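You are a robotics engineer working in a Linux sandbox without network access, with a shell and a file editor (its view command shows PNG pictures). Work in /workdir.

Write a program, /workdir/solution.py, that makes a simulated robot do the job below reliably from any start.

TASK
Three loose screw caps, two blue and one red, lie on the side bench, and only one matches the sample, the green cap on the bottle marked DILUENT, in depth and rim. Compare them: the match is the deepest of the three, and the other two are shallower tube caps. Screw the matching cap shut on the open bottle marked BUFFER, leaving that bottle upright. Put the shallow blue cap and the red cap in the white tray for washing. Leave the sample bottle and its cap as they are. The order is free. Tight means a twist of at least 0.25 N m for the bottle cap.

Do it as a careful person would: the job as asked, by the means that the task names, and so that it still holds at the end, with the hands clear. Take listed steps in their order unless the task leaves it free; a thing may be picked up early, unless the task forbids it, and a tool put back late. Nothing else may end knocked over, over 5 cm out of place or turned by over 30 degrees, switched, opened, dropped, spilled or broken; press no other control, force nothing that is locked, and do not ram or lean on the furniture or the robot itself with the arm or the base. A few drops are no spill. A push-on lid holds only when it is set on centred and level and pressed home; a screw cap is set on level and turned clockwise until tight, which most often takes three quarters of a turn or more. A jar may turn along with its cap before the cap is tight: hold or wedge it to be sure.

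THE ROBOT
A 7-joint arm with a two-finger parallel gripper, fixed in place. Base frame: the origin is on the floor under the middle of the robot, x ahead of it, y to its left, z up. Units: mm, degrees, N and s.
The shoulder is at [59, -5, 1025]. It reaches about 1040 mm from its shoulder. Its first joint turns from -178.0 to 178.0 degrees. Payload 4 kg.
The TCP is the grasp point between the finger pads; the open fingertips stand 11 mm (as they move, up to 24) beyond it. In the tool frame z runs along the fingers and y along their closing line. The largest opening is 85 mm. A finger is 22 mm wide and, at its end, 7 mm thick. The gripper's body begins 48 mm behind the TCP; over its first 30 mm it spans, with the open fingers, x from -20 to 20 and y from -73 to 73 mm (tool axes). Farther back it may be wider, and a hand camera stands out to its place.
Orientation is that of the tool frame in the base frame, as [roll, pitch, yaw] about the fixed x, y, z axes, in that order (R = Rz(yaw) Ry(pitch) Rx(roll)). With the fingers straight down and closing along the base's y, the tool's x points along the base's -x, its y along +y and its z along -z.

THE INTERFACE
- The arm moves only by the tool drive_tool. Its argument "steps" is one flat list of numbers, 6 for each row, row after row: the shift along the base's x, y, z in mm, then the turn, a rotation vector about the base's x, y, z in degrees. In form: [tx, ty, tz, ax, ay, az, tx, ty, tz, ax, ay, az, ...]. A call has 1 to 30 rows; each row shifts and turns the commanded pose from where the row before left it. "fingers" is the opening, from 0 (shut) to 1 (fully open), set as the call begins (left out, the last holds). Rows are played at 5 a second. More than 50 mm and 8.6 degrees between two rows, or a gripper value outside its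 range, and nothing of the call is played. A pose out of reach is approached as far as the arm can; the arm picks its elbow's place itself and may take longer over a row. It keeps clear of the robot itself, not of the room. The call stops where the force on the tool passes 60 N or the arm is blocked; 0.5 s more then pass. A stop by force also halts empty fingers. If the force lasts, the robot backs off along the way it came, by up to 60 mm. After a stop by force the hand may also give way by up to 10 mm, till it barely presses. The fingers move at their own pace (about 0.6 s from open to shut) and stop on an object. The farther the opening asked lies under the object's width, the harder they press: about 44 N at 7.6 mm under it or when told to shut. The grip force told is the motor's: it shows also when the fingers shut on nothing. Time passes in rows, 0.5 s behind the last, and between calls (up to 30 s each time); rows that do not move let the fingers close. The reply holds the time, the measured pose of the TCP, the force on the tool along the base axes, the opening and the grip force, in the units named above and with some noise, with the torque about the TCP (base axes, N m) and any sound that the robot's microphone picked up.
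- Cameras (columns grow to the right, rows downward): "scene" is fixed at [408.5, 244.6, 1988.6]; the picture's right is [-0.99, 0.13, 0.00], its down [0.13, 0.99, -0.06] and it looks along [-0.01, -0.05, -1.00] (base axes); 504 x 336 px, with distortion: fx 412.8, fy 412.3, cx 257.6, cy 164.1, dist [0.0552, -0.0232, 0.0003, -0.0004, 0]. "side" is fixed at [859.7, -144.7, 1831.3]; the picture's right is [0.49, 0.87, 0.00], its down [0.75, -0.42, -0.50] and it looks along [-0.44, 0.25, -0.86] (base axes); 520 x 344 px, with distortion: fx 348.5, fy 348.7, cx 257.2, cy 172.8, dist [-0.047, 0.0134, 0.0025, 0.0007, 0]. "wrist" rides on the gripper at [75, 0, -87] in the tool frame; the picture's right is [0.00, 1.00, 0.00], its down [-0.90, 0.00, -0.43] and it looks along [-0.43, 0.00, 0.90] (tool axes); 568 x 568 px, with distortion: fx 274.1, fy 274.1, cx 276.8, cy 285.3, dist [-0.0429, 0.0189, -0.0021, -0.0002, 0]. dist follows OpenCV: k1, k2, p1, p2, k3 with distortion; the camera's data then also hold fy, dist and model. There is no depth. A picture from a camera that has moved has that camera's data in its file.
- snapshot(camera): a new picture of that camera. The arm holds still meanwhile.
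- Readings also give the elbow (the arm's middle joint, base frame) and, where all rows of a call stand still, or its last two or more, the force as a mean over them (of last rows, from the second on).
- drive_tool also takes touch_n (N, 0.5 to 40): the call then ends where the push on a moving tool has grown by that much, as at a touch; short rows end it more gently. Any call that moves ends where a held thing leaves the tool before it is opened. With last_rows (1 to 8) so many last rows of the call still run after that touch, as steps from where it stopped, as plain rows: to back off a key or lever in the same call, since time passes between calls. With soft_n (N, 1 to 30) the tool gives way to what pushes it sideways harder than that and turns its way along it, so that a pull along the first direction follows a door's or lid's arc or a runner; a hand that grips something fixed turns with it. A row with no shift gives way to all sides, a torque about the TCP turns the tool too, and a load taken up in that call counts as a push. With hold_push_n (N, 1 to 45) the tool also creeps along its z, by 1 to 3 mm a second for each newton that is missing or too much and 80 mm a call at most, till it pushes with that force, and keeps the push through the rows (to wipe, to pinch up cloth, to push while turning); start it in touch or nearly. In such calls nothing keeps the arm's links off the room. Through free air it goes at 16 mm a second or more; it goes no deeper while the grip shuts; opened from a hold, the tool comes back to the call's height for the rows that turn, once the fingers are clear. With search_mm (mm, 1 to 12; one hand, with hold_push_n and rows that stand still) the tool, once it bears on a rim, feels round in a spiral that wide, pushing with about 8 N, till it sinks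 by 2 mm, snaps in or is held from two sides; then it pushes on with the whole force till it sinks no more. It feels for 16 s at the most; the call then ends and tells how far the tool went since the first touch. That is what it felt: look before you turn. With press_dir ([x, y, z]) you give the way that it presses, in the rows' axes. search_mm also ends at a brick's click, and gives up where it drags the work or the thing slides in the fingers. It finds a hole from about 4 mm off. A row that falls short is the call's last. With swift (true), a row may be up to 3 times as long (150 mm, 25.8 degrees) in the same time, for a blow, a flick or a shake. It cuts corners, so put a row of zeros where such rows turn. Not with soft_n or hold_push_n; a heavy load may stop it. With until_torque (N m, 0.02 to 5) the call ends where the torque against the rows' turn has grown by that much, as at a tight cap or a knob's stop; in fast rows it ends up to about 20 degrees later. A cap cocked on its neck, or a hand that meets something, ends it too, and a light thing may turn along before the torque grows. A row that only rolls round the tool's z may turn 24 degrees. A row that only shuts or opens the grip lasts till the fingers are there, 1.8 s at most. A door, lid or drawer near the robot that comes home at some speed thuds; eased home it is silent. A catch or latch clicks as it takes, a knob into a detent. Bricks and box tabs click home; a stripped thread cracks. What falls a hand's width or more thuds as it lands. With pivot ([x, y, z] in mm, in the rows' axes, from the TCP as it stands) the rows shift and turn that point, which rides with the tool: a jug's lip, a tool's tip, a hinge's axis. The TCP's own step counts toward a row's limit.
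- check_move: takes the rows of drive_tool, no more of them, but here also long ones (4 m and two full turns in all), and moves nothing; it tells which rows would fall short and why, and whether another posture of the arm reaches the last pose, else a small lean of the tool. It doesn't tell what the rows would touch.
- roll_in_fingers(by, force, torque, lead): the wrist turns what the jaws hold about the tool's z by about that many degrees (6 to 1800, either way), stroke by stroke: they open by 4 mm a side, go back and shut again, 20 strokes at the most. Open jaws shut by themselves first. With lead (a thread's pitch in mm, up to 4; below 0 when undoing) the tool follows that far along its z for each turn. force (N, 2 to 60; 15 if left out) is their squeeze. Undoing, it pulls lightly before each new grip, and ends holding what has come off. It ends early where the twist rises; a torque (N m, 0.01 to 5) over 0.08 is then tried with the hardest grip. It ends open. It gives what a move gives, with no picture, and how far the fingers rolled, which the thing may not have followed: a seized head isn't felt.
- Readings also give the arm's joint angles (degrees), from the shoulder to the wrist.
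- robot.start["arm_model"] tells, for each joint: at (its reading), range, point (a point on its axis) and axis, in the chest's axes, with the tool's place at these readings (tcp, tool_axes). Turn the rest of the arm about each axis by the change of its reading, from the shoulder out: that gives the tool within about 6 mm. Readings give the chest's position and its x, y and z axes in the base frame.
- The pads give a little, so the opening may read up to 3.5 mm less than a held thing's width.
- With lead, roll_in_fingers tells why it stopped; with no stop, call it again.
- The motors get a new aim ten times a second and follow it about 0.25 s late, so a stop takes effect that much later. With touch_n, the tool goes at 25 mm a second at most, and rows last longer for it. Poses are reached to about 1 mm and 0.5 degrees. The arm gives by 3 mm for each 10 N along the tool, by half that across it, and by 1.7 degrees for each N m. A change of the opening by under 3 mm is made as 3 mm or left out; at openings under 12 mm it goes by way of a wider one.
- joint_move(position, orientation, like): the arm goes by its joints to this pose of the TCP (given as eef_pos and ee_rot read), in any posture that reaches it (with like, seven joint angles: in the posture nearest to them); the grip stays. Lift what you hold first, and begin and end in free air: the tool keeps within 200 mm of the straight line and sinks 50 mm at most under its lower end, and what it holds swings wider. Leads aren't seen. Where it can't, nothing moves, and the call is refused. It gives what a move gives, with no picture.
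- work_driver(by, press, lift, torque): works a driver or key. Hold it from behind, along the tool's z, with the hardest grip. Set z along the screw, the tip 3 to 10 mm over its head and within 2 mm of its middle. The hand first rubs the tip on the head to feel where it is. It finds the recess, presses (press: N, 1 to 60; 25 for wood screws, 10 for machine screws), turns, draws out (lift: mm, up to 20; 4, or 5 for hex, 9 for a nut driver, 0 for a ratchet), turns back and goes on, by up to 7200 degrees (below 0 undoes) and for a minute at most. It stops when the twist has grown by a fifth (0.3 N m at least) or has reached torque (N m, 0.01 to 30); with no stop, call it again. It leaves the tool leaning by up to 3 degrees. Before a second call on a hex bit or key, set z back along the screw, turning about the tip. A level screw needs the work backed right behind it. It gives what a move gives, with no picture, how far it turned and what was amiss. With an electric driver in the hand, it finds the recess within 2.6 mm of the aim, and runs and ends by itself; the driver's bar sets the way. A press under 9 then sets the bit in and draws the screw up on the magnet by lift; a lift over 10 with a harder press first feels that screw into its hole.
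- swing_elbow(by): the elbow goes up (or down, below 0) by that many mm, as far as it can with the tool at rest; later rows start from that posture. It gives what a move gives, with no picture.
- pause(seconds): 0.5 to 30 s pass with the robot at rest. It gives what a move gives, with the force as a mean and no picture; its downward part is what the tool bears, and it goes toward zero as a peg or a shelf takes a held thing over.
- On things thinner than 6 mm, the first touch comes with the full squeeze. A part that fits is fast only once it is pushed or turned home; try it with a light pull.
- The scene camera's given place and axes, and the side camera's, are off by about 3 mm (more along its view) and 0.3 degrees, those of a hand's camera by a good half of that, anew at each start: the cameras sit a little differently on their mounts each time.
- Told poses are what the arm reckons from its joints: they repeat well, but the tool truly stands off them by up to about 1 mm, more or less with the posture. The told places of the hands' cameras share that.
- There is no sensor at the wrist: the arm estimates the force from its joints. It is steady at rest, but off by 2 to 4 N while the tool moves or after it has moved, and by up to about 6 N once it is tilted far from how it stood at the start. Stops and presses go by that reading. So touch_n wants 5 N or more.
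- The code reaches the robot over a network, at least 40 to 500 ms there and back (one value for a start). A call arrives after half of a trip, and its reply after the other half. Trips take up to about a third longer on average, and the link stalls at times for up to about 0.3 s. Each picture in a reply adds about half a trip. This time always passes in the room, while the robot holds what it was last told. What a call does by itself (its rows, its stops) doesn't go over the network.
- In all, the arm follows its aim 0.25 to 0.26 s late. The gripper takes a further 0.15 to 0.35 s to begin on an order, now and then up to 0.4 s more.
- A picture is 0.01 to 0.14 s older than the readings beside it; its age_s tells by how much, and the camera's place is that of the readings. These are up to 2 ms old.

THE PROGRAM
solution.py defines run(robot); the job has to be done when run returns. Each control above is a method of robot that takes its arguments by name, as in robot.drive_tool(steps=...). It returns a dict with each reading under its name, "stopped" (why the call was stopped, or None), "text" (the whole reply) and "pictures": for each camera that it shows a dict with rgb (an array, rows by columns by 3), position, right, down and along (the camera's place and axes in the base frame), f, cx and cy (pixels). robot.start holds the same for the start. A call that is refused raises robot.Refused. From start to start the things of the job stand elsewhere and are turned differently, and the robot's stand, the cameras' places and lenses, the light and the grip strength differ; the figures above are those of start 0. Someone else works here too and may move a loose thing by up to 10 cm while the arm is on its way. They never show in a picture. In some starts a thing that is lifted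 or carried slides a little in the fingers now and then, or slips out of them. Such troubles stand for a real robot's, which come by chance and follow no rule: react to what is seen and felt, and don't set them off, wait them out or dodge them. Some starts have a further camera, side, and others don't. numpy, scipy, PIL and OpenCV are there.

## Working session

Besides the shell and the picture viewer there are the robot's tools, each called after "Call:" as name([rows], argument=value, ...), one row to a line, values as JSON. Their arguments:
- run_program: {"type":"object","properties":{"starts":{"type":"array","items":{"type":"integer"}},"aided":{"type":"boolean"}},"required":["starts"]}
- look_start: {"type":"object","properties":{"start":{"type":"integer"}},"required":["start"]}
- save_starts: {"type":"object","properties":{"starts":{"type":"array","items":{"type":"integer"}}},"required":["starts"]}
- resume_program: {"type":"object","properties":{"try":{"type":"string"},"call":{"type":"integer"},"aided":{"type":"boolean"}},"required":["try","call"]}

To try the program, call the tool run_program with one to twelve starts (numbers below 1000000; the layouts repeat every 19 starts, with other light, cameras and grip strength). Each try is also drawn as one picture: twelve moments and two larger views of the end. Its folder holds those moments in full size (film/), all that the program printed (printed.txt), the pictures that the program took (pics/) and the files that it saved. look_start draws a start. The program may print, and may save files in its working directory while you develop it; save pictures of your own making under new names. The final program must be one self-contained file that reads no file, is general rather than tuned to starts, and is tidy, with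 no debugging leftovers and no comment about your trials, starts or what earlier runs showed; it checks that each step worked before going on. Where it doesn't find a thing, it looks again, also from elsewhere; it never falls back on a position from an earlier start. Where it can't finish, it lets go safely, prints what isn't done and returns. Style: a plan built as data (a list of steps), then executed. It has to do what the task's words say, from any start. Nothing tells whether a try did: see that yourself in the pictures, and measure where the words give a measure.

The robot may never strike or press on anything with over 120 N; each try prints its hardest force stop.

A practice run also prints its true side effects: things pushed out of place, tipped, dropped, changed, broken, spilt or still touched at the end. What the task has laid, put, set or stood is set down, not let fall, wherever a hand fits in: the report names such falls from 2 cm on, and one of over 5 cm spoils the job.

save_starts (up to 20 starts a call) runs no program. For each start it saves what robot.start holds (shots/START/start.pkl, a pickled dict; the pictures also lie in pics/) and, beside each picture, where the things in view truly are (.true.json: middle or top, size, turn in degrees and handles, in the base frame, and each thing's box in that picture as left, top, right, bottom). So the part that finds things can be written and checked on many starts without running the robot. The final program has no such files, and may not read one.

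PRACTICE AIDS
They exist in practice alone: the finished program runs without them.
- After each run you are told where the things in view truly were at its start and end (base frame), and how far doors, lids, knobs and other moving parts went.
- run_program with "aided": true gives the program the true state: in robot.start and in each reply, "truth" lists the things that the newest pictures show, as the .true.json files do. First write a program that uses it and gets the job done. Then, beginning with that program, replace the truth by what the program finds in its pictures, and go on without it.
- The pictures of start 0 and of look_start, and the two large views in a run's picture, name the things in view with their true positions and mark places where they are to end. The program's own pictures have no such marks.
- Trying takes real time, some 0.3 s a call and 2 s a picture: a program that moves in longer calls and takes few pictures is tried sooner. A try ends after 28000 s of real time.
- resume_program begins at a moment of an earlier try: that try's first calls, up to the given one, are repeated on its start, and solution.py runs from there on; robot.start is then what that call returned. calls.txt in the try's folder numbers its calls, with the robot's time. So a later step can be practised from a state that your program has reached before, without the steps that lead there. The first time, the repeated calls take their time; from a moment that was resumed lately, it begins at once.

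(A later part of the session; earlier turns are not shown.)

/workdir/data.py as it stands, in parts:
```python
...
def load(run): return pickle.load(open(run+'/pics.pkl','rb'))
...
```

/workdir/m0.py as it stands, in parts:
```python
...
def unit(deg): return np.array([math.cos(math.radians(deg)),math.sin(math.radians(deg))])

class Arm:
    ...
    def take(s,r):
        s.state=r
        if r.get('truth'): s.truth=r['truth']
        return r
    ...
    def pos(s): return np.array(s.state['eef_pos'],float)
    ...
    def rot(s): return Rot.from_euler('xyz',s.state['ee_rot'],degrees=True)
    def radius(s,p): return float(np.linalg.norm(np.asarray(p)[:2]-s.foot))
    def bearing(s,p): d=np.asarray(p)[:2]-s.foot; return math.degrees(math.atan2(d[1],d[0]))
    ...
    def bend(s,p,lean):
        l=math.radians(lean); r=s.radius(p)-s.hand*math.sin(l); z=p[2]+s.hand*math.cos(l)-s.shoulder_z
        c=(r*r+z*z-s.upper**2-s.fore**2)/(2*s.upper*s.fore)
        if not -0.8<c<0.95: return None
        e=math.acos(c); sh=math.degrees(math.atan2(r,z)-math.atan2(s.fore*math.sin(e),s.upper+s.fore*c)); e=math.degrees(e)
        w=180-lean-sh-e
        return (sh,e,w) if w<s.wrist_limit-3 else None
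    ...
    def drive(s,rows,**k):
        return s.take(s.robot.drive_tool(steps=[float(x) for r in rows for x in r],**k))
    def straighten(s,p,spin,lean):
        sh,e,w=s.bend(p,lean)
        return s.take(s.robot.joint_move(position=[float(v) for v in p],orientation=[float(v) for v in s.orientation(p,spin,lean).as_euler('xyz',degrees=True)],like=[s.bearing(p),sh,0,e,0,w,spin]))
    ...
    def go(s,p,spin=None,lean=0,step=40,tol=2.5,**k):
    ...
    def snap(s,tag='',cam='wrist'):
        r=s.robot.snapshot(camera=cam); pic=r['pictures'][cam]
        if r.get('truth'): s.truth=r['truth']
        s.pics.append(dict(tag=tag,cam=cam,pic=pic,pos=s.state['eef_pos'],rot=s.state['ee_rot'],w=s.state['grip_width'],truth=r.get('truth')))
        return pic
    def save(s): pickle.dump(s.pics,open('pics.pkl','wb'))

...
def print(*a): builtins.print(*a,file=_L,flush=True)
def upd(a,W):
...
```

```bash
cd /workdir; ls runs/011_start1; cat runs/011_start1/printed.txt | cut -c1-220 | tail -30; for r in 012 013 014; do echo == $r; head -3 runs/${r}_start1/calls.txt; cat runs/${r}_start1/printed.txt | cut -c1-200 | head -8; done
```

```text
calls.txt
film
film.png
pics
pics.pkl
printed.txt
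solution.py
   held t0 [-60.8 365.1  77.6] tilt 0 w 36.0 20.4 None
trayset t 81.9 [264.3, 485.9, 932.5] [179.9, 0.0, 62.4] F [-1.7, 1.2, 0.1] M [-0.26, -0.24, 0.0] w 36.0 20.4 j7 -9.3 stopped in row 13: the force on the tool changed by as much as was asked; the commanded pose now lies o
   MOVED t1 [264.0, 485.0, 962.0] -> [265.0, 486.0, 910.0] 163.0 0 t 84.8
    [559.0, 262.0, 906.0] [275.0, 507.0, 921.0]
   held t1 [-0.1 -0.1 16.9] tilt 0 w 36.0 20.8 None
   held t1 [ 0.   0.  16.3] tilt 0 w 36.0 20.7 None
   held t1 [-0.4  0.  16.8] tilt 0 w 36.0 20.9 None
   held t1 [-0.3  0.  17.2] tilt 0 w 36.0 20.7 None
trayset t 102.9 [283.2, 529.5, 926.9] [-179.9, 0.0, 63.2] F [-2.1, 0.9, -0.3] M [-0.21, -0.32, 0.09] w 36.0 20.3 j7 -8.6 stopped in row 19: the force on the tool changed by as much as was asked; the commanded pose now li
    [283.0, 529.0, 910.0] [273.0, 508.0, 921.0]
   held cap [ 0.8 -0.2 18.9] tilt 0 w 34.4 20.8 None
   held cap [ 0.8 -0.2 16.5] tilt 0 w 34.4 20.6 None
   held cap [ 0.7 -0.5 16.6] tilt 0 w 34.4 20.7 None
   held cap [ 1.2 -0.6 17.3] tilt 0 w 34.4 20.9 None
   held cap [ 1.4 -0.2 17.2] tilt 0 w 34.4 20.6 None
set t 136.5 [385.8, 332.6, 1048.1] [-179.7, -0.2, -154.4] F [-1.9, 0.1, 1.7] M [-0.03, -0.17, 0.09] w 34.4 20.4 j7 146.3 stopped in row 27: the force on the tool changed by as much as was asked; the commanded pose now li
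run t 142.6 [386.2, 333.2, 1046.2] [-179.5, -0.2, 10.6] F [-1.7, 0.8, 9.5] M [-0.14, -0.24, 0.06] w 34.4 21.0 j7 -33.9 None
   MOVED buff [385.0, 332.0, 967.0] -> [387.0, 335.0, 966.0] 97.0 0 t 145.3
    [388.7, 334.0, 1020.6] [-178.8, -0.7, -9.1] 0.29 32.5 -52.2 97.0 -52.0 211.0 [387.0, 335.0, 1029.0]
    [388.3, 334.9, 1004.2] [-178.4, -0.1, -28.8] 0.25 31.2 -70.2 78.0 -72.0 210.0 [387.0, 337.0, 1029.0]
    [388.5, 333.5, 999.5] [-178.4, 0.5, -48.8] 0.21 38.3 -88.4 58.0 -91.0 211.0 [388.0, 337.0, 1029.0]
   MOVED buff [388.0, 337.0, 966.0] -> [386.0, 334.0, 968.0] 56.0 6 t 150.3
    [385.0, 331.5, 997.1] [179.8, 0.5, -49.6] 0.0 16.9 -89.0 56.0 -93.0 211.0 [381.0, 330.0, 1031.0]
   MOVED buff [386.0, 334.0, 968.0] -> [394.0, 336.0, 967.0] 36.0 0 t 152.2
    [388.7, 332.3, 989.0] [-179.7, 0.4, -69.3] 0.21 27.0 -106.8 36.0 -113.0 211.0 [394.0, 336.0, 1030.0]
   MOVED buff [394.0, 336.0, 967.0] -> [396.0, 333.0, 967.0] 16.0 0 t 154.0
    [389.3, 331.6, 988.6] [-179.7, 0.7, -88.9] 0.27 44.0 -124.4 16.0 -133.0 211.0 [395.0, 333.0, 1029.0]
rest t 159.0 [389.4, 332.1, 988.6] [-179.5, 1.0, -89.4] F [-4.0, -6.0, 43.6] M [-0.29, 0.31, 0.09] w 76.9 15.1 j7 -124.9 None
open t 161.5 [388.9, 333.2, 999.0] [179.6, 1.2, -89.4] F [-2.9, -0.2, 0.2] M [0.0, -0.42, -0.1] w 85.1 0.8 j7 -124.6 None
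   MOVED buff [396.0, 333.0, 967.0] -> [378.0, 337.0, 966.0] 16.0 0 t 163.1
== 012
1 1.2 s drive_tool
2 3.9 s drive_tool
3 4.0 s snapshot
s [386.2, 333.6, 1046.3] [-179.7, -0.2, 10.6] F [-1.2, 0.4, 10.2] M [-0.21, -0.2, 0.03] w 34.4 [387.0, 334.0, 967.0] 100.0 0 1029.0 rel 211.0 None
light [386.8, 333.4, 1046.1] [-179.5, -0.1, -14.3] F [-1.8, 2.2, 9.3] M [-0.31, -0.25, 0.08] w 34.4 [388.0, 334.0, 967.0] 98.0 0 1029.0 rel 188.0 None
light [386.7, 333.5, 1045.9] [-179.4, 0.0, -39.4] F [-3.4, 0.2, 8.9] M [0.01, -0.42, -0.02] w 34.4 [388.0, 334.0, 967.0] 98.0 1 1029.0 rel 163.0 None
light [387.6, 332.0, 1045.6] [-179.5, -0.3, -64.1] F [-0.7, -1.5, 11.1] M [-0.38, -0.05, 0.04] w 34.4 [389.0, 331.0, 967.0] 86.0 0 1029.0 rel 150.0 None
light [386.8, 332.4, 1045.6] [-179.7, 0.2, -89.3] F [-2.2, 0.4, 8.0] M [-0.3, -0.04, 0.05] w 34.4 [387.0, 331.0, 966.0] 63.0 0 1029.0 rel 148.0 None
up [386.0, 332.3, 1069.4] [179.9, 0.0, -89.4] F [-1.8, 0.3, 0.2] M [-0.1, -0.2, 0.03] w 50.8 [387.0, 331.0, 966.0] 63.0 0 1029.0 rel 148.0 None
over [386.9, 330.7, 1065.6] [-179.8, 0.0, 90.7] F [-2.1, 0.5, 1.0] M [-0.07, -0.32, 0.0] w 19.6 [387.0, 331.0, 966.0] 63.0 0 1029.0 rel 148.0 None
touch [386.9, 330.6, 1060.8] [-179.8, 0.0, 90.7] F [0.0, 0.0, -0.9] M [0.05, 0.01, -0.01] w 19.6 [387.0, 331.0, 966.0] 63.0 0 1029.0 rel 148.0 stopped in row 14: the force on the tool changed by as mu
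== 013
1 1.2 s drive_tool
2 3.9 s drive_tool
3 4.0 s snapshot
s [385.9, 332.2, 1069.1] [179.8, -0.1, -89.4] F [-1.9, 0.2, 0.4] M [-0.09, -0.2, 0.02] w 50.8 0.0 [387.0, 331.0, 966.0] 63.0 0 rel 148.0 None
over [386.5, 331.2, 1067.6] [180.0, 0.1, 90.7] F [-1.4, 0.7, -0.9] M [-0.16, -0.3, 0.03] w 0.0 17.1 [387.0, 331.0, 966.0] 63.0 0 rel 148.0 None
touch [386.5, 331.4, 1060.8] [180.0, 0.1, 90.7] F [-2.0, -0.1, -0.3] M [-0.03, -0.26, 0.08] w 0.0 11.0 stopped in row 14: the force on the tool changed by as much 
push [386.6, 331.4, 1060.5] [179.8, -0.1, 90.7] F [-2.6, -0.9, 7.8] M [-0.07, -0.26, 0.07] w 0.0 10.9 None
push [386.6, 331.6, 1060.4] [179.8, -0.2, 90.7] F [-3.4, -1.9, 15.8] M [-0.12, -0.23, 0.07] w 0.0 11.1 None
push [386.9, 331.8, 1060.3] [179.9, -0.2, 90.7] F [-4.4, -2.8, 24.2] M [-0.24, -0.25, 0.09] w 0.0 10.8 None
push [387.1, 332.0, 1060.1] [179.7, -0.3, 90.7] F [-5.3, -3.6, 32.5] M [-0.32, -0.21, 0.08] w 0.0 10.9 None
push [387.3, 332.1, 1059.9] [179.7, -0.1, 90.7] F [-6.2, -3.3, 39.9] M [-0.34, -0.3, 0.03] w 0.0 11.2 None
== 014
1 1.2 s drive_tool
2 3.9 s drive_tool
3 4.0 s snapshot
s [385.9, 332.2, 1069.1] [179.8, -0.1, -89.4] F [-1.9, 0.2, 0.4] M [-0.09, -0.2, 0.02] w 50.8 0.0 [387.0, 331.0, 966.0] 63.0 0 rel 148.0 None
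over [386.7, 331.1, 1068.3] [-179.9, -0.3, 90.6] F [-1.8, -0.1, -0.9] M [-0.01, -0.31, 0.05] w 21.6 0.1 [387.0, 331.0, 966.0] 63.0 0 rel 148.0 None
touch [386.6, 331.1, 1061.0] [-179.9, -0.3, 90.7] F [-1.6, 0.8, 1.1] M [-0.14, -0.25, 0.01] w 21.6 0.0 stopped in row 14: the force on the tool changed by as much 
push [386.8, 331.4, 1060.8] [-180.0, 0.1, 90.7] F [-3.2, -0.1, 7.9] M [-0.17, -0.33, 0.01] w 21.6 0.5 None
push [387.0, 331.6, 1060.6] [179.9, 0.0, 90.7] F [-3.8, -1.1, 16.3] M [-0.23, -0.27, 0.01] w 22.3 0.8 None
push [387.1, 331.5, 1060.2] [179.9, -0.3, 90.7] F [-4.0, -2.4, 24.0] M [-0.28, -0.12, 0.01] w 22.9 2.3 None
push [386.7, 331.6, 1060.0] [179.6, -0.4, 90.7] F [-4.0, -4.0, 33.4] M [-0.19, -0.08, 0.03] w 23.9 4.1 None
push [387.4, 332.7, 1060.1] [180.0, 0.1, 90.8] F [-5.6, -4.3, 39.3] M [-0.4, -0.07, 0.06] w 20.9 12.7 None
```

```bash
cd /workdir; cat > e10.py <<'EOF'
def st(a,tag,pic=True):
    l=a.state; ex=''; b=None
    if pic:
        a.snap(tag); tl=a.truth
        if isinstance(tl,dict): tl=tl.get('things',tl)
        b=[t for t in tl if t['name']=='buffer bottle']
        if b:
            b=b[0]; c=min((t for t in tl if t['name']=='bottle cap'),key=lambda t:np.linalg.norm(np.array(t['centre'])-b['centre']))
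            ex=(b['centre'],b['yaw'],b['tilt'],'rel',(c['yaw']-b['yaw'])%360,c['centre'])
    print(tag,l['eef_pos'],l['ee_rot'],'F',l['ft_force'],'M',l['moment'],'w',l['grip_width'],l['gripper_force'],*ex,l['stopped'] and l['stopped'][:40])
    return b
def level(a):
    z=a.rot.apply([0,0,1]); return np.degrees(np.cross(z,[0,0,-1]))
class R0:
    def __init__(s,robot):
        s.__dict__['r']=robot
        st=dict(robot.start); ref=pickle.load(open('/workdir/shots/9/start.pkl','rb')) if 0 else None
def run(robot):
    a=Arm.__new__(Arm); a.robot=robot; a.pics=[]; a.truth=None
    a.foot=np.array([59,-5.]); a.shoulder_z=1025; a.upper=421; a.fore=314; a.hand=330; a.wrist_limit=125
    a.take(robot.pause(seconds=.5)); b=st(a,'s')
    def to(p,dyaw=0,**k):
        d=np.array(p)-a.pos; n=int(max(1,np.linalg.norm(d)/30+1,abs(dyaw)/8+1)); l=level(a)
        a.drive([[0,0,0,*l]]+[[*(d/n),0,0,dyaw/n]]*n,**k)
    xy=b['centre'][:2]
    to([*xy,1085],150,fingers=1); to([*xy,1040]); to([*xy,1000]); to([*xy,996]); st(a,'over')
    v=[]
    for i in range(4): a.drive([[0,0,0,0,0,-3]]*3); v.append(a.state['moment'][2])
    print('free',v)
    a.drive([[0,0,-.8,0,0,0]]*20,touch_n=6); st(a,'touch',0)
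    for F in (52,):
        for i in range(7):
            e=F-a.state['ft_force'][2]
            if abs(e)<2: break
            d=np.clip(e*.45,-10,10)
            a.drive([[0,0,-d/3,*(level(a)/3)]]*3,pivot=[0,0,48]); st(a,'push',0)
        for i in range(7):
            a.drive([[0,0,0,0,0,-3]]*3); st(a,'turn')
        a.take(robot.pause(seconds=3)); st(a,'rest',0)
    a.drive([[0,0,3,0,0,0]]*12); st(a,'off'); to([*xy,1100]); st(a,'up')
    a.save()
EOF
cat m0.py e10.py > solution.py
```

```text
(no output)
```

Call:
resume_program(try="016_start9", call=100, aided=true)

```text
start 9: the program ran to its end; ended at 234 s after 37 calls; force stops 0; side effects: none; picture: runs/021_start9/film.png
truly, at the start (base frame, mm): buffer bottle middle [442.0, 292.0, 966.0], turned 4.0 degrees; tall tube cap middle [559.0, -64.0, 906.0], turned -135.0 degrees; reagent reservoir middle [283.0, 249.0, 921.0], turned 32.0 degrees; tall tube cap middle [559.0, 50.0, 906.0], turned -135.0 degrees; diluent bottle middle [707.0, 31.0, 966.0], turned -125.0 degrees; stirrer plate heat dial middle [515.0, 183.0, 950.0], turned to 270.0 degrees (shut 270.0, open 0.0); tall tube middle [392.0, 371.0, 959.0], turned -135.0 degrees; bottle cap middle [445.0, 78.0, 908.0], turned -135.0 degrees; stirrer plate stir dial middle [579.0, 119.0, 950.0], turned to 0.0 degrees (shut 0.0, open 180.0); tall tube stand middle [353.0, 410.0, 925.0], turned -135.0 degrees; tall tube middle [315.0, 449.0, 959.0], turned -135.0 degrees; stirrer plate middle [647.0, 251.0, 950.0], turned -45.0 degrees; bottle cap middle [707.0, 31.0, 1028.0], turned -125.0 degrees; conical flask middle [502.0, 474.0, 972.0], turned -45.0 degrees
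truly, at the end (base frame, mm): buffer bottle middle [445.0, 290.0, 966.0], turned -73.0 degrees; tall tube cap middle [262.0, 236.0, 910.0], turned -95.0 degrees; reagent reservoir middle [283.0, 249.0, 921.0], turned 32.0 degrees; tall tube cap middle [304.0, 264.0, 910.0], turned 2.0 degrees; diluent bottle middle [707.0, 31.0, 966.0], turned -125.0 degrees; bottle cap middle [445.0, 290.0, 1029.0], turned 65.0 degrees; tall tube middle [392.0, 371.0, 959.0], turned -135.0 degrees; stirrer plate heat dial middle [515.0, 183.0, 950.0], turned to 270.0 degrees (shut 270.0, open 0.0); tall tube stand middle [353.0, 410.0, 925.0], turned -135.0 degrees; conical flask middle [502.0, 474.0, 972.0], turned -45.0 degrees; tall tube middle [315.0, 449.0, 959.0], turned -135.0 degrees; stirrer plate middle [647.0, 251.0, 950.0], turned -45.0 degrees; stirrer plate stir dial middle [579.0, 119.0, 950.0], turned to 0.0 degrees (shut 0.0, open 180.0); measuring cylinder middle [445.0, 615.0, 1025.0], turned -45.0 degrees; bottle cap middle [707.0, 31.0, 1028.0], turned -125.0 degrees; bench cleaner bottle middle [198.0, 580.0, 1012.0], turned -65.0 degrees
truly, parts that move: stirrer plate heat dial turns from 270 (shut) to 0 (open) degrees: 270 at the start, 270 to 270 on the way, 270 at the end; stirrer plate stir dial turns from 0 (shut) to 180 (open) degrees: 0 at the start, 0 to 0 on the way, 0 at the end; lab balance tare button slides from 0 (shut) to 2 (open) mm: -0 at the start, -0 to -0 on the way, -0 at the end
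```

```bash
cd /workdir; cut -c1-230 runs/021_start9/log.txt; cat runs/021_start9/printed.txt
```

```text
s [443.4, 290.7, 1085.0] [180.0, 0.0, -80.1] F [-0.1, 0.9, -0.7] M [-0.14, 0.27, 0.07] w 50.0 0.0 [443.0, 291.0, 966.0] -26.0 0 rel 152.0 [443.0, 291.0, 1029.0] None
over [442.2, 292.1, 995.8] [179.9, 0.1, 69.9] F [-1.7, -0.1, -1.2] M [-0.26, -0.19, 0.2] w 84.8 0.2 [443.0, 291.0, 966.0] -26.0 0 rel 152.0 [443.0, 291.0, 1029.0] None
free [0.05, 0.13, 0.11, 0.19]
touch [443.3, 292.2, 989.2] [179.5, -0.3, 33.9] F [-0.4, 0.7, 2.5] M [-0.13, -0.12, 0.26] w 84.8 0.0 stopped in row 14: the force on the tool
push [443.2, 292.7, 988.7] [-179.9, -0.5, 33.9] F [-2.6, -0.3, 16.3] M [-0.07, -0.35, 0.28] w 84.8 0.1 None
push [443.4, 292.6, 988.3] [179.9, -0.7, 33.8] F [-2.6, -2.5, 30.1] M [-0.03, -0.19, 0.35] w 84.8 0.0 None
push [443.8, 293.0, 988.2] [180.0, -1.0, 33.8] F [-4.5, -5.2, 47.0] M [-0.09, -0.26, 0.31] w 84.8 0.0 None
push [443.7, 292.4, 987.9] [-179.8, -0.2, 33.9] F [-3.7, -3.7, 49.9] M [-0.15, -0.06, 0.18] w 84.8 0.0 None
push [443.8, 292.4, 988.0] [179.9, 0.1, 33.9] F [-5.4, -5.0, 54.5] M [0.0, -0.21, 0.21] w 84.8 0.2 None
push [443.9, 292.6, 988.0] [180.0, 0.1, 33.9] F [-4.9, -4.6, 50.8] M [0.04, -0.26, 0.2] w 84.8 0.1 None
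turn [443.9, 293.6, 988.2] [-179.7, 0.2, 25.5] F [-4.5, -0.3, 48.7] M [-0.63, -0.27, 0.21] w 84.8 0.0 [444.0, 292.0, 966.0] -27.0 0 rel 145.0 [444.0, 292.0, 1028.0] None
turn [444.2, 294.7, 988.2] [-179.6, 0.2, 16.7] F [-3.6, 1.3, 48.4] M [-0.53, -0.39, 0.25] w 84.8 0.2 [444.0, 293.0, 966.0] -31.0 0 rel 140.0 [444.0, 293.0, 1028.0] None
turn [445.0, 295.1, 988.2] [-179.2, 0.3, 7.6] F [-1.8, 1.3, 48.9] M [-0.48, -0.29, 0.48] w 84.8 0.2 [445.0, 293.0, 966.0] -38.0 0 rel 138.0 [445.0, 293.0, 1028.0] None
turn [446.0, 294.7, 988.0] [-179.2, 0.3, -1.4] F [-1.3, 2.8, 49.9] M [-0.81, -0.39, 0.55] w 84.8 0.0 [445.0, 292.0, 966.0] -47.0 0 rel 138.0 [445.0, 292.0, 1028.0] None
turn [446.5, 294.3, 988.0] [-178.7, 0.7, -10.3] F [0.6, 1.1, 49.8] M [-0.7, -0.2, 0.42] w 84.8 0.1 [445.0, 292.0, 966.0] -55.0 0 rel 138.0 [445.0, 291.0, 1028.0] None
turn [446.8, 293.8, 988.0] [-178.5, 0.9, -19.2] F [-1.2, 0.9, 47.9] M [-0.74, -0.28, 0.34] w 84.8 0.0 [445.0, 291.0, 966.0] -63.0 0 rel 137.0 [445.0, 291.0, 1028.0] None
turn [446.9, 293.0, 988.1] [-178.6, 1.1, -28.4] F [0.3, -1.3, 49.0] M [-0.66, -0.13, 0.16] w 84.8 0.1 [445.0, 290.0, 966.0] -72.0 0 rel 137.0 [445.0, 290.0, 1028.0] None
rest [446.8, 293.0, 988.1] [-178.6, 1.1, -29.0] F [-0.2, -1.0, 49.2] M [-0.62, -0.17, -0.09] w 84.8 0.0 None
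off [440.6, 290.4, 992.8] [-179.8, 2.4, -28.9] F [-2.5, 0.0, 0.0] M [0.05, -0.29, 0.18] w 84.8 0.0 [445.0, 290.0, 966.0] -73.0 0 rel 138.0 [445.0, 290.0, 1029.0] None
up [443.1, 291.6, 1100.5] [-179.9, 0.2, -28.9] F [-1.9, 1.1, -1.2] M [-0.15, -0.13, 0.03] w 84.8 0.0 [445.0, 290.0, 966.0] -73.0 0 rel 138.0 [445.0, 290.0, 1029.0] None
```

```bash
cd /workdir; ls shots/0 shots/0/pics 2>/dev/null; cat > nb.py <<'EOF'
import json,glob,numpy as np
for s in range(19):
    T={}
    for f in glob.glob(f'shots/{s}/**/*.true.json',recursive=True):
        t=json.load(open(f))
        if isinstance(t,dict): t=t.get('things',t)
        for x in t:
            if 'centre' in x: T[(x['name'],tuple(x['centre']))]=x
    b=[x for x in T.values() if x['name']=='buffer bottle'][0]; c=np.array(b['centre'][:2])
    out=[]
    for x in T.values():
        d=np.linalg.norm(np.array(x['centre'][:2])-c)
        if 1<d<260 and 'size' in x and x['centre'][2]+x['size'][2]/2>935:
            R=np.radians(x['yaw']); q=np.array([[np.cos(R),np.sin(R)],[-np.sin(R),np.cos(R)]])@(c-x['centre'][:2])
            e=np.linalg.norm(np.maximum(abs(q)-np.array(x['size'][:2])/2,0)) if abs(x['size'][0]-x['size'][1])>3 else d-x['size'][0]/2
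            if e<130: out.append((round(e),x['name'],round(x['centre'][2]+x['size'][2]/2)))
    print(s,'r',round(np.linalg.norm(c-[59,-5])),sorted(out))
EOF
python nb.py
```

```text
shots/0:
pics
start.pkl

shots/0/pics:
000_scene.json
000_scene.png
000_scene.true.json
000_side.json
000_side.png
000_side.true.json
000_wrist.json
000_wrist.png
000_wrist.true.json
0 r 458 []
1 r 469 []
2 r 377 []
3 r 363 []
4 r 672 []
5 r 585 [(96, 'reagent reservoir', 942)]
6 r 739 []
7 r 632 [(69, 'stirrer plate', 1000), (111, 'tall tube', 1015)]
8 r 474 [(85, 'reagent reservoir', 942)]
9 r 485 [(61, 'tall tube stand', 950), (74, 'stirrer plate', 1000), (79, 'tall tube', 1015), (94, 'reagent reservoir', 942)]
10 r 500 [(63, 'stirrer plate', 1000), (72, 'tall tube stand', 950), (88, 'tall tube', 1015)]
11 r 389 [(64, 'reagent reservoir', 942)]
12 r 404 [(102, 'reagent reservoir', 942)]
13 r 576 [(91, 'reagent reservoir', 942)]
14 r 308 [(85, 'reagent reservoir', 942)]
15 r 593 [(124, 'reagent reservoir', 942)]
16 r 676 [(59, 'stirrer plate', 1000), (94, 'tall tube', 1015), (118, 'reagent reservoir', 942)]
17 r 288 []
18 r 569 [(93, 'reagent reservoir', 942)]
```

```bash
cd /workdir; cat > lay.py <<'EOF'
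import json,glob,numpy as np,cv2,sys
def things(s):
    T={}
    for f in glob.glob(f'shots/{s}/**/*.true.json',recursive=True):
        t=json.load(open(f))
        if isinstance(t,dict): t=t.get('things',t)
        for x in t:
            if 'centre' in x: T[(x['name'],tuple(x['centre']))]=x
    return list(T.values())
if __name__=='__main__':
    ims=[cv2.resize(cv2.imread(f'shots/{s}/pics/000_scene.png'),None,fx=1.6,fy=1.6,interpolation=cv2.INTER_CUBIC) for s in (4,6,7,16)]
    h=max(i.shape[0] for i in ims); w=max(i.shape[1] for i in ims)
    ims=[cv2.copyMakeBorder(i,0,h-i.shape[0],0,w-i.shape[1],0) for i in ims]
    cv2.imwrite('v/far.png',np.vstack([np.hstack(ims[:2]),np.hstack(ims[2:])]))
    for s in range(19):
        T=things(s); task=[np.array(x['centre'][:2]) for x in T if x['name'] in('buffer bottle','reagent reservoir','tall tube cap','bottle cap') and (x['centre'][2]<1000)]
        out=[]
        for x in T:
            if 'size' in x and x['centre'][2]+x['size'][2]/2>1040:
                c=np.array(x['centre'][:2]); d=1e9
                for a in task:
                    for b in task:
                        t=np.clip((c-a)@(b-a)/((b-a)@(b-a)+1e-9),0,1); d=min(d,np.linalg.norm(a+t*(b-a)-c))
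                out.append((x['name'][:9],round(x['centre'][2]+x['size'][2]/2),round(d-max(x['size'][:2])/2)))
        print(s,out)
EOF
python lay.py
```

```text
0 []
1 []
2 [('conical f', 1044, 239), ('bench cle', 1124, 252)]
3 []
4 []
5 []
6 []
7 []
8 []
9 [('conical f', 1044, 150)]
10 []
11 []
12 [('conical f', 1044, 280)]
13 []
14 [('bench cle', 1124, 318), ('conical f', 1044, 279)]
15 []
16 []
17 []
18 []
```

View /workdir/v/far.png

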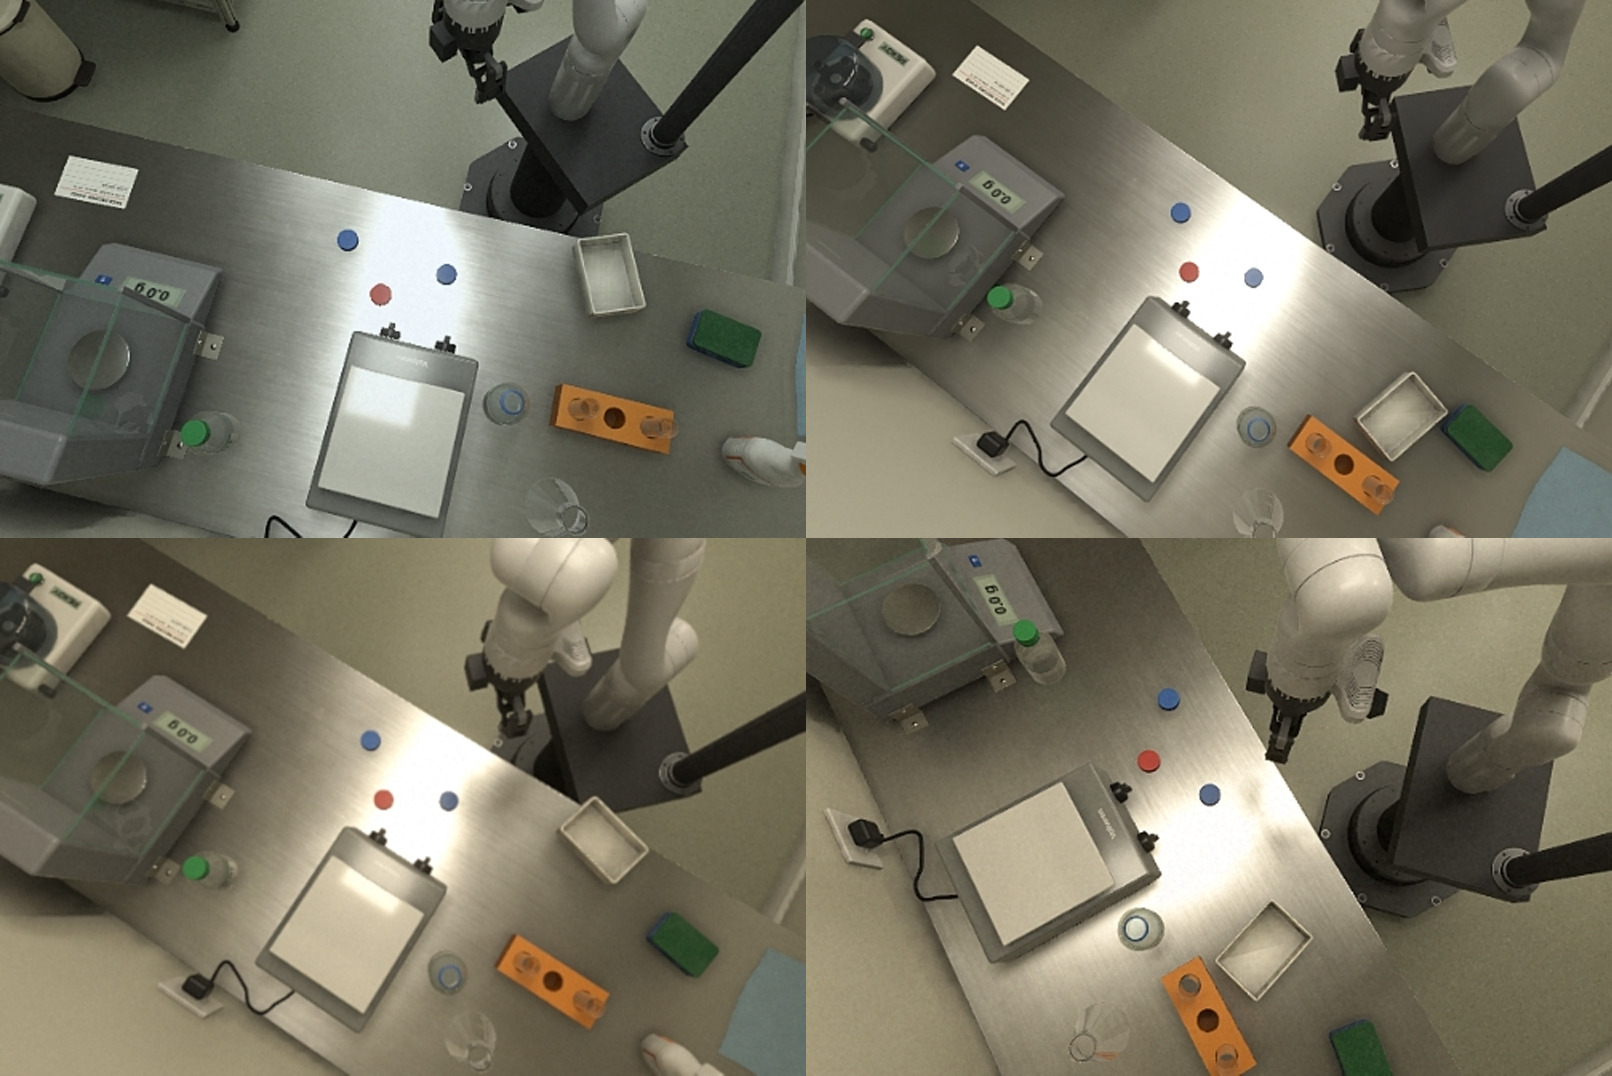

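```bash
cd /workdir; cat > e11.py <<'EOF'
def run(robot):
    a=Arm(robot); W={}; upd(a,W)
    def snap(tag,cam='wrist'):
        a.snap(tag,cam); upd(a,W); b=W['buff']; l=a.state
        print(tag,l['eef_pos'],l['ee_rot'],'F',l['ft_force'],'w',l['grip_width'],l['gripper_force'],b['centre'],b['tilt'],b['yaw'],(l['stopped'] or '')[:30])
    P=lambda k:np.array(W[k]['centre'][:2])
    a.drive([[0,0,(1235-a.pos[2])/3,0,0,0]]*3)
    a.straighten(np.array([*(a.foot+440*unit(a.bearing(a.pos))),1245]),0,8)
    b=P('buff'); u=unit(a.bearing(b))
    for lean in range(0,50):
        z=np.array([*(u*math.sin(math.radians(lean))),-math.cos(math.radians(lean))])
        g=np.array([*b,1026])-17*z
        if a.bend(g,lean) and a.bend(g-60*z,lean) and a.bend(g+[0,0,20],lean): break
    print('lean',lean,g)
    a.go([*(g-60*z)[:2],1150],0,lean); snap('high')
    a.go(g-60*z,0,lean,fingers=55/85); snap('pre')
    a.go(g,0,lean,touch_n=8); snap('at')
    a.drive([[0]*6],fingers=0); snap('grip')
    a.take(robot.pause(seconds=1)); snap('p0')
    a.drive([[0,0,2,0,0,0]]*6); snap('lift'); a.take(robot.pause(seconds=1)); snap('p1')
    d=a.radius(b)-580
    n=int(d/10)+1
    a.drive([[*(-u*d/n),0,0,0,0]]*n); snap('carried')
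    a.drive([[0,0,-1,0,0,0]]*20,touch_n=6); snap('down')
    a.drive([[0]*6],fingers=55/85); snap('open')
    a.go(a.pos-60*z,0,lean); snap('away')
    a.go([*a.pos[:2],1150],0,0); snap('end')
    a.save()
EOF
cat m0.py e11.py > solution.py
```

```text
(no output)
```

Call:
run_program(starts=[6,16], aided=true)

```text
start 6: the program ran to its end; ended at 44 s after 26 calls; force stops 0; side effects: buffer was pushed out of place; picture: runs/022_start6/film.png
truly, at the start (base frame, mm): buffer bottle middle [591.0, 508.0, 966.0], turned -147.0 degrees; tall tube cap middle [665.0, 113.0, 906.0], turned -135.0 degrees; reagent reservoir middle [347.0, 527.0, 921.0], turned -150.0 degrees; tall tube cap middle [665.0, 226.0, 906.0], turned -135.0 degrees; diluent bottle middle [963.0, 246.0, 966.0], turned 16.0 degrees; bottle cap middle [551.0, 255.0, 908.0], turned -135.0 degrees; stirrer plate heat dial middle [621.0, 360.0, 950.0], turned to 270.0 degrees (shut 270.0, open 0.0); stirrer plate stir dial middle [685.0, 296.0, 950.0], turned to 0.0 degrees (shut 0.0, open 180.0)
truly, at the end (base frame, mm): buffer bottle middle [480.0, 401.0, 966.0], turned -148.0 degrees; tall tube cap middle [665.0, 113.0, 906.0], turned -135.0 degrees; reagent reservoir middle [347.0, 527.0, 921.0], turned -150.0 degrees; tall tube cap middle [665.0, 226.0, 906.0], turned -135.0 degrees; diluent bottle middle [963.0, 246.0, 966.0], turned 16.0 degrees; tall tube middle [498.0, 548.0, 959.0], turned -135.0 degrees; stirrer plate heat dial middle [621.0, 360.0, 950.0], turned to 270.0 degrees (shut 270.0, open 0.0); bottle cap middle [551.0, 255.0, 908.0], turned -135.0 degrees; tall tube stand middle [460.0, 587.0, 925.0], turned -135.0 degrees; stirrer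 plate stir dial middle [685.0, 296.0, 950.0], turned to 0.0 degrees (shut 0.0, open 180.0); tall tube middle [421.0, 626.0, 959.0], turned -135.0 degrees; stirrer plate middle [753.0, 428.0, 950.0], turned -45.0 degrees; conical flask middle [608.0, 651.0, 972.0], turned -45.0 degrees; sponge middle [226.0, 580.0, 916.0]; bench cleaner bottle middle [304.0, 757.0, 1012.0], turned -65.0 degrees; bench cleaner bottle trigger middle [291.0, 784.0, 1080.0], turned to -0.0 degrees (shut 0.0, open 20.0)
truly, parts that move: stirrer plate heat dial turns from 270 (shut) to 0 (open) degrees: 270 at the start, 270 to 270 on the way, 270 at the end; stirrer plate stir dial turns from 0 (shut) to 180 (open) degrees: 0 at the start, 0 to 0 on the way, 0 at the end; bench cleaner bottle trigger turns from 0 (shut) to 20 (open) degrees: -0 at the start, -0 to -0 on the way, -0 at the end

start 16: the program ran to its end; ended at 40 s after 26 calls; force stops 0; side effects: none; picture: runs/022_start16/film.png
truly, at the start (base frame, mm): buffer bottle middle [555.0, 455.0, 966.0], turned -64.0 degrees; tall tube cap middle [629.0, 78.0, 906.0], turned -135.0 degrees; reagent reservoir middle [370.0, 433.0, 921.0], turned 62.0 degrees; tall tube cap middle [629.0, 191.0, 906.0], turned -135.0 degrees; diluent bottle middle [845.0, 79.0, 966.0], turned 83.0 degrees; bottle cap middle [516.0, 219.0, 908.0], turned -135.0 degrees; stirrer plate heat dial middle [586.0, 324.0, 950.0], turned to 270.0 degrees (shut 270.0, open 0.0); stirrer plate stir dial middle [649.0, 261.0, 950.0], turned to 0.0 degrees (shut 0.0, open 180.0); tall tube middle [463.0, 513.0, 959.0], turned -135.0 degrees; stirrer plate middle [717.0, 392.0, 950.0], turned -45.0 degrees; bottle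 cap middle [845.0, 79.0, 1028.0], turned 83.0 degrees
truly, at the end (base frame, mm): buffer bottle middle [487.0, 392.0, 966.0], turned -63.0 degrees; tall tube cap middle [629.0, 78.0, 906.0], turned -135.0 degrees; reagent reservoir middle [370.0, 433.0, 921.0], turned 62.0 degrees; tall tube cap middle [629.0, 191.0, 906.0], turned -135.0 degrees; diluent bottle middle [845.0, 79.0, 966.0], turned 83.0 degrees; tall tube middle [463.0, 513.0, 959.0], turned -135.0 degrees; stirrer plate heat dial middle [586.0, 324.0, 950.0], turned to 270.0 degrees (shut 270.0, open 0.0); tall tube stand middle [424.0, 552.0, 925.0], turned -135.0 degrees; stirrer plate stir dial middle [649.0, 261.0, 950.0], turned to 0.0 degrees (shut 0.0, open 180.0); bottle cap middle [516.0, 219.0, 908.0], turned -135.0 degrees; tall tube middle [385.0, 591.0, 959.0], turned -135.0 degrees; stirrer plate middle [717.0, 392.0, 950.0], turned -45.0 degrees; conical flask middle [573.0, 615.0, 972.0], turned -45.0 degrees; sponge middle [191.0, 545.0, 916.0]; measuring cylinder middle [516.0, 757.0, 1025.0], turned -45.0 degrees; bench cleaner bottle middle [269.0, 721.0, 1012.0], turned -65.0 degrees
truly, parts that move: stirrer plate heat dial turns from 270 (shut) to 0 (open) degrees: 270 at the start, 270 to 270 on the way, 270 at the end; stirrer plate stir dial turns from 0 (shut) to 180 (open) degrees: 0 at the start, 0 to 0 on the way, 0 at the end
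```

```bash
cd /workdir; cut -c1-200 runs/022_start6/log.txt; cut -c1-200 runs/022_start16/log.txt; cat dump.py; python dump.py runs/022_start6 v/neck.png 4 400 high pre at grip lift carried open away
```

```text
lean 17 [ 587.40885652  504.56375798 1042.25718085]
high [573.4, 492.7, 1148.9] [179.9, -22.1, 43.5] F [-0.5, 1.5, -2.1] w 85.3 0.0 [591.0, 508.0, 966.0] 0 -147.0 
pre [575.0, 491.7, 1100.7] [-179.7, -17.2, 43.5] F [-0.5, 1.0, -1.0] w 55.1 0.1 [591.0, 508.0, 966.0] 0 -147.0 
at [586.9, 504.9, 1041.8] [179.9, -16.7, 44.0] F [-0.6, 0.7, -0.2] w 55.1 0.0 [591.0, 508.0, 966.0] 0 -147.0 
grip [587.2, 505.0, 1042.4] [179.9, -16.8, 44.0] F [-0.6, 0.8, 0.0] w 28.4 37.7 [591.0, 508.0, 967.0] 0 -147.0 
p0 [587.1, 505.1, 1042.5] [179.9, -16.8, 44.0] F [-0.5, 0.8, 0.0] w 28.4 37.9 [591.0, 508.0, 967.0] 0 -148.0 
   MOVED buff [591.0, 508.0, 967.0] -> [592.0, 508.0, 978.0] -148.0 0 t 25.9
lift [587.7, 505.3, 1054.5] [179.9, -16.8, 44.0] F [-0.6, 1.5, -3.1] w 28.4 37.8 [592.0, 508.0, 978.0] 0 -148.0 
p1 [587.7, 505.2, 1054.4] [179.9, -16.8, 44.0] F [-0.6, 1.6, -3.2] w 28.4 37.6 [592.0, 508.0, 979.0] 0 -148.0 
   MOVED buff [592.0, 508.0, 979.0] -> [479.0, 401.0, 978.0] -148.0 0 t 32.7
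carried [475.2, 397.7, 1054.4] [179.9, -16.8, 44.0] F [0.1, 0.3, -1.3] w 28.4 37.9 [479.0, 401.0, 978.0] 0 -148.0 
   MOVED buff [479.0, 401.0, 978.0] -> [480.0, 401.0, 967.0] -148.0 0 t 37.7
down [475.9, 397.8, 1042.2] [179.9, -17.1, 44.0] F [0.0, 0.0, 0.1] w 28.4 37.1 [480.0, 401.0, 967.0] 0 -148.0 stopped in row 18: the force o
open [475.9, 397.7, 1042.2] [179.9, -17.1, 44.0] F [-0.1, 0.3, 0.2] w 54.8 0.1 [480.0, 401.0, 966.0] 0 -148.0 
away [462.7, 385.5, 1099.9] [179.9, -16.9, 43.5] F [0.3, 0.3, -0.9] w 54.8 0.2 [480.0, 401.0, 966.0] 0 -148.0 
end [463.3, 385.2, 1149.9] [-179.9, -0.1, 43.9] F [-1.7, 0.3, 0.1] w 54.8 0.0 [480.0, 401.0, 966.0] 0 -148.0 
lean 9 [ 553.04172512  453.20069655 1042.79070179]
high [546.0, 446.3, 1151.4] [-180.0, -14.1, 42.2] F [-1.1, 1.0, -2.3] w 85.1 0.0 [555.0, 455.0, 966.0] 0 -64.0 
pre [546.1, 447.9, 1100.7] [-179.8, -8.8, 42.6] F [-0.4, 1.9, -1.1] w 55.2 0.1 [555.0, 455.0, 966.0] 0 -64.0 
at [553.4, 452.4, 1042.0] [179.9, -9.2, 42.6] F [0.4, 3.3, -0.6] w 55.2 0.1 [555.0, 455.0, 966.0] 0 -64.0 
grip [553.3, 452.5, 1042.0] [179.9, -9.2, 42.6] F [0.1, 3.1, -0.7] w 27.9 22.0 [555.0, 455.0, 967.0] 0 -64.0 
p0 [553.3, 452.5, 1042.0] [179.9, -9.2, 42.6] F [0.1, 2.9, -0.7] w 27.9 21.7 [555.0, 455.0, 967.0] 0 -64.0 
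   MOVED buff [555.0, 455.0, 967.0] -> [555.0, 455.0, 978.0] -64.0 0 t 24.7
lift [553.1, 453.4, 1053.8] [179.9, -9.2, 42.6] F [-0.4, 0.6, -6.6] w 27.9 21.5 [555.0, 455.0, 978.0] 0 -64.0 
p1 [553.1, 453.3, 1053.7] [-180.0, -9.2, 42.6] F [-0.3, 0.4, -6.7] w 27.9 22.1 [555.0, 455.0, 978.0] 0 -64.0 
   MOVED buff [555.0, 455.0, 978.0] -> [487.0, 392.0, 979.0] -64.0 0 t 29.8
carried [485.3, 389.9, 1053.7] [-180.0, -9.1, 42.6] F [0.4, 1.0, -3.0] w 27.9 21.7 [487.0, 392.0, 979.0] 0 -64.0 
   MOVED buff [487.0, 392.0, 979.0] -> [487.0, 393.0, 967.0] -63.0 0 t 34.6
down [485.5, 390.8, 1042.1] [179.9, -9.2, 42.6] F [-0.7, 1.0, -1.9] w 27.9 21.9 [487.0, 393.0, 967.0] 0 -63.0 stopped in row 19: the force o
open [485.5, 390.8, 1042.1] [179.9, -9.2, 42.6] F [-0.6, 1.1, -1.8] w 54.8 0.1 [487.0, 392.0, 966.0] 0 -63.0 
away [477.5, 383.5, 1101.8] [179.9, -9.1, 42.6] F [0.8, -0.7, -2.4] w 54.8 0.0 [487.0, 392.0, 966.0] 0 -63.0 
end [478.0, 383.0, 1149.4] [-179.7, 0.2, 42.7] F [1.7, 1.5, -2.9] w 54.8 0.1 [487.0, 392.0, 966.0] 0 -63.0 
import pickle,sys,cv2,numpy as np
# dump.py run out ncol size tag[:i] ...
run,out,nc,sz=sys.argv[1],sys.argv[2],int(sys.argv[3]),int(sys.argv[4])
P=pickle.load(open(f'runs/{run}/pics.pkl','rb'))
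ims=[]
for t in sys.argv[5:]:
    n,_,i=t.partition(':')
    L=[p for p in P if p['tag']==n]
    for p in (L if i=='' else [L[int(i)]]):
        im=cv2.cvtColor(p['pic']['rgb'],cv2.COLOR_RGB2BGR); im=cv2.resize(im,(sz,sz),interpolation=cv2.INTER_AREA if sz<568 else cv2.INTER_CUBIC)
        cv2.putText(im,n,(3,14),0,.5,(0,255,255),1); ims.append(im)
while len(ims)%nc: ims.append(np.zeros_like(ims[0]))
cv2.imwrite(out,np.vstack([np.hstack(ims[i:i+nc]) for i in range(0,len(ims),nc)]))Traceback (most recent call last):
  File "/workdir/dump.py", line 4, in <module>
    P=pickle.load(open(f'runs/{run}/pics.pkl','rb'))
                  ~~~~^^^^^^^^^^^^^^^^^^^^^^^^^^^^^
FileNotFoundError: [Errno 2] No such file or directory: 'runs/runs/022_start6/pics.pkl'
```

View /workdir/v/neck.png

```text
The path /workdir/v/neck.png does not exist. Please provide a valid path.
```

```bash
cd /workdir; python dump.py 022_start6 v/neck.png 3 450 high pre at grip carried away
```

```text
(no output)
```

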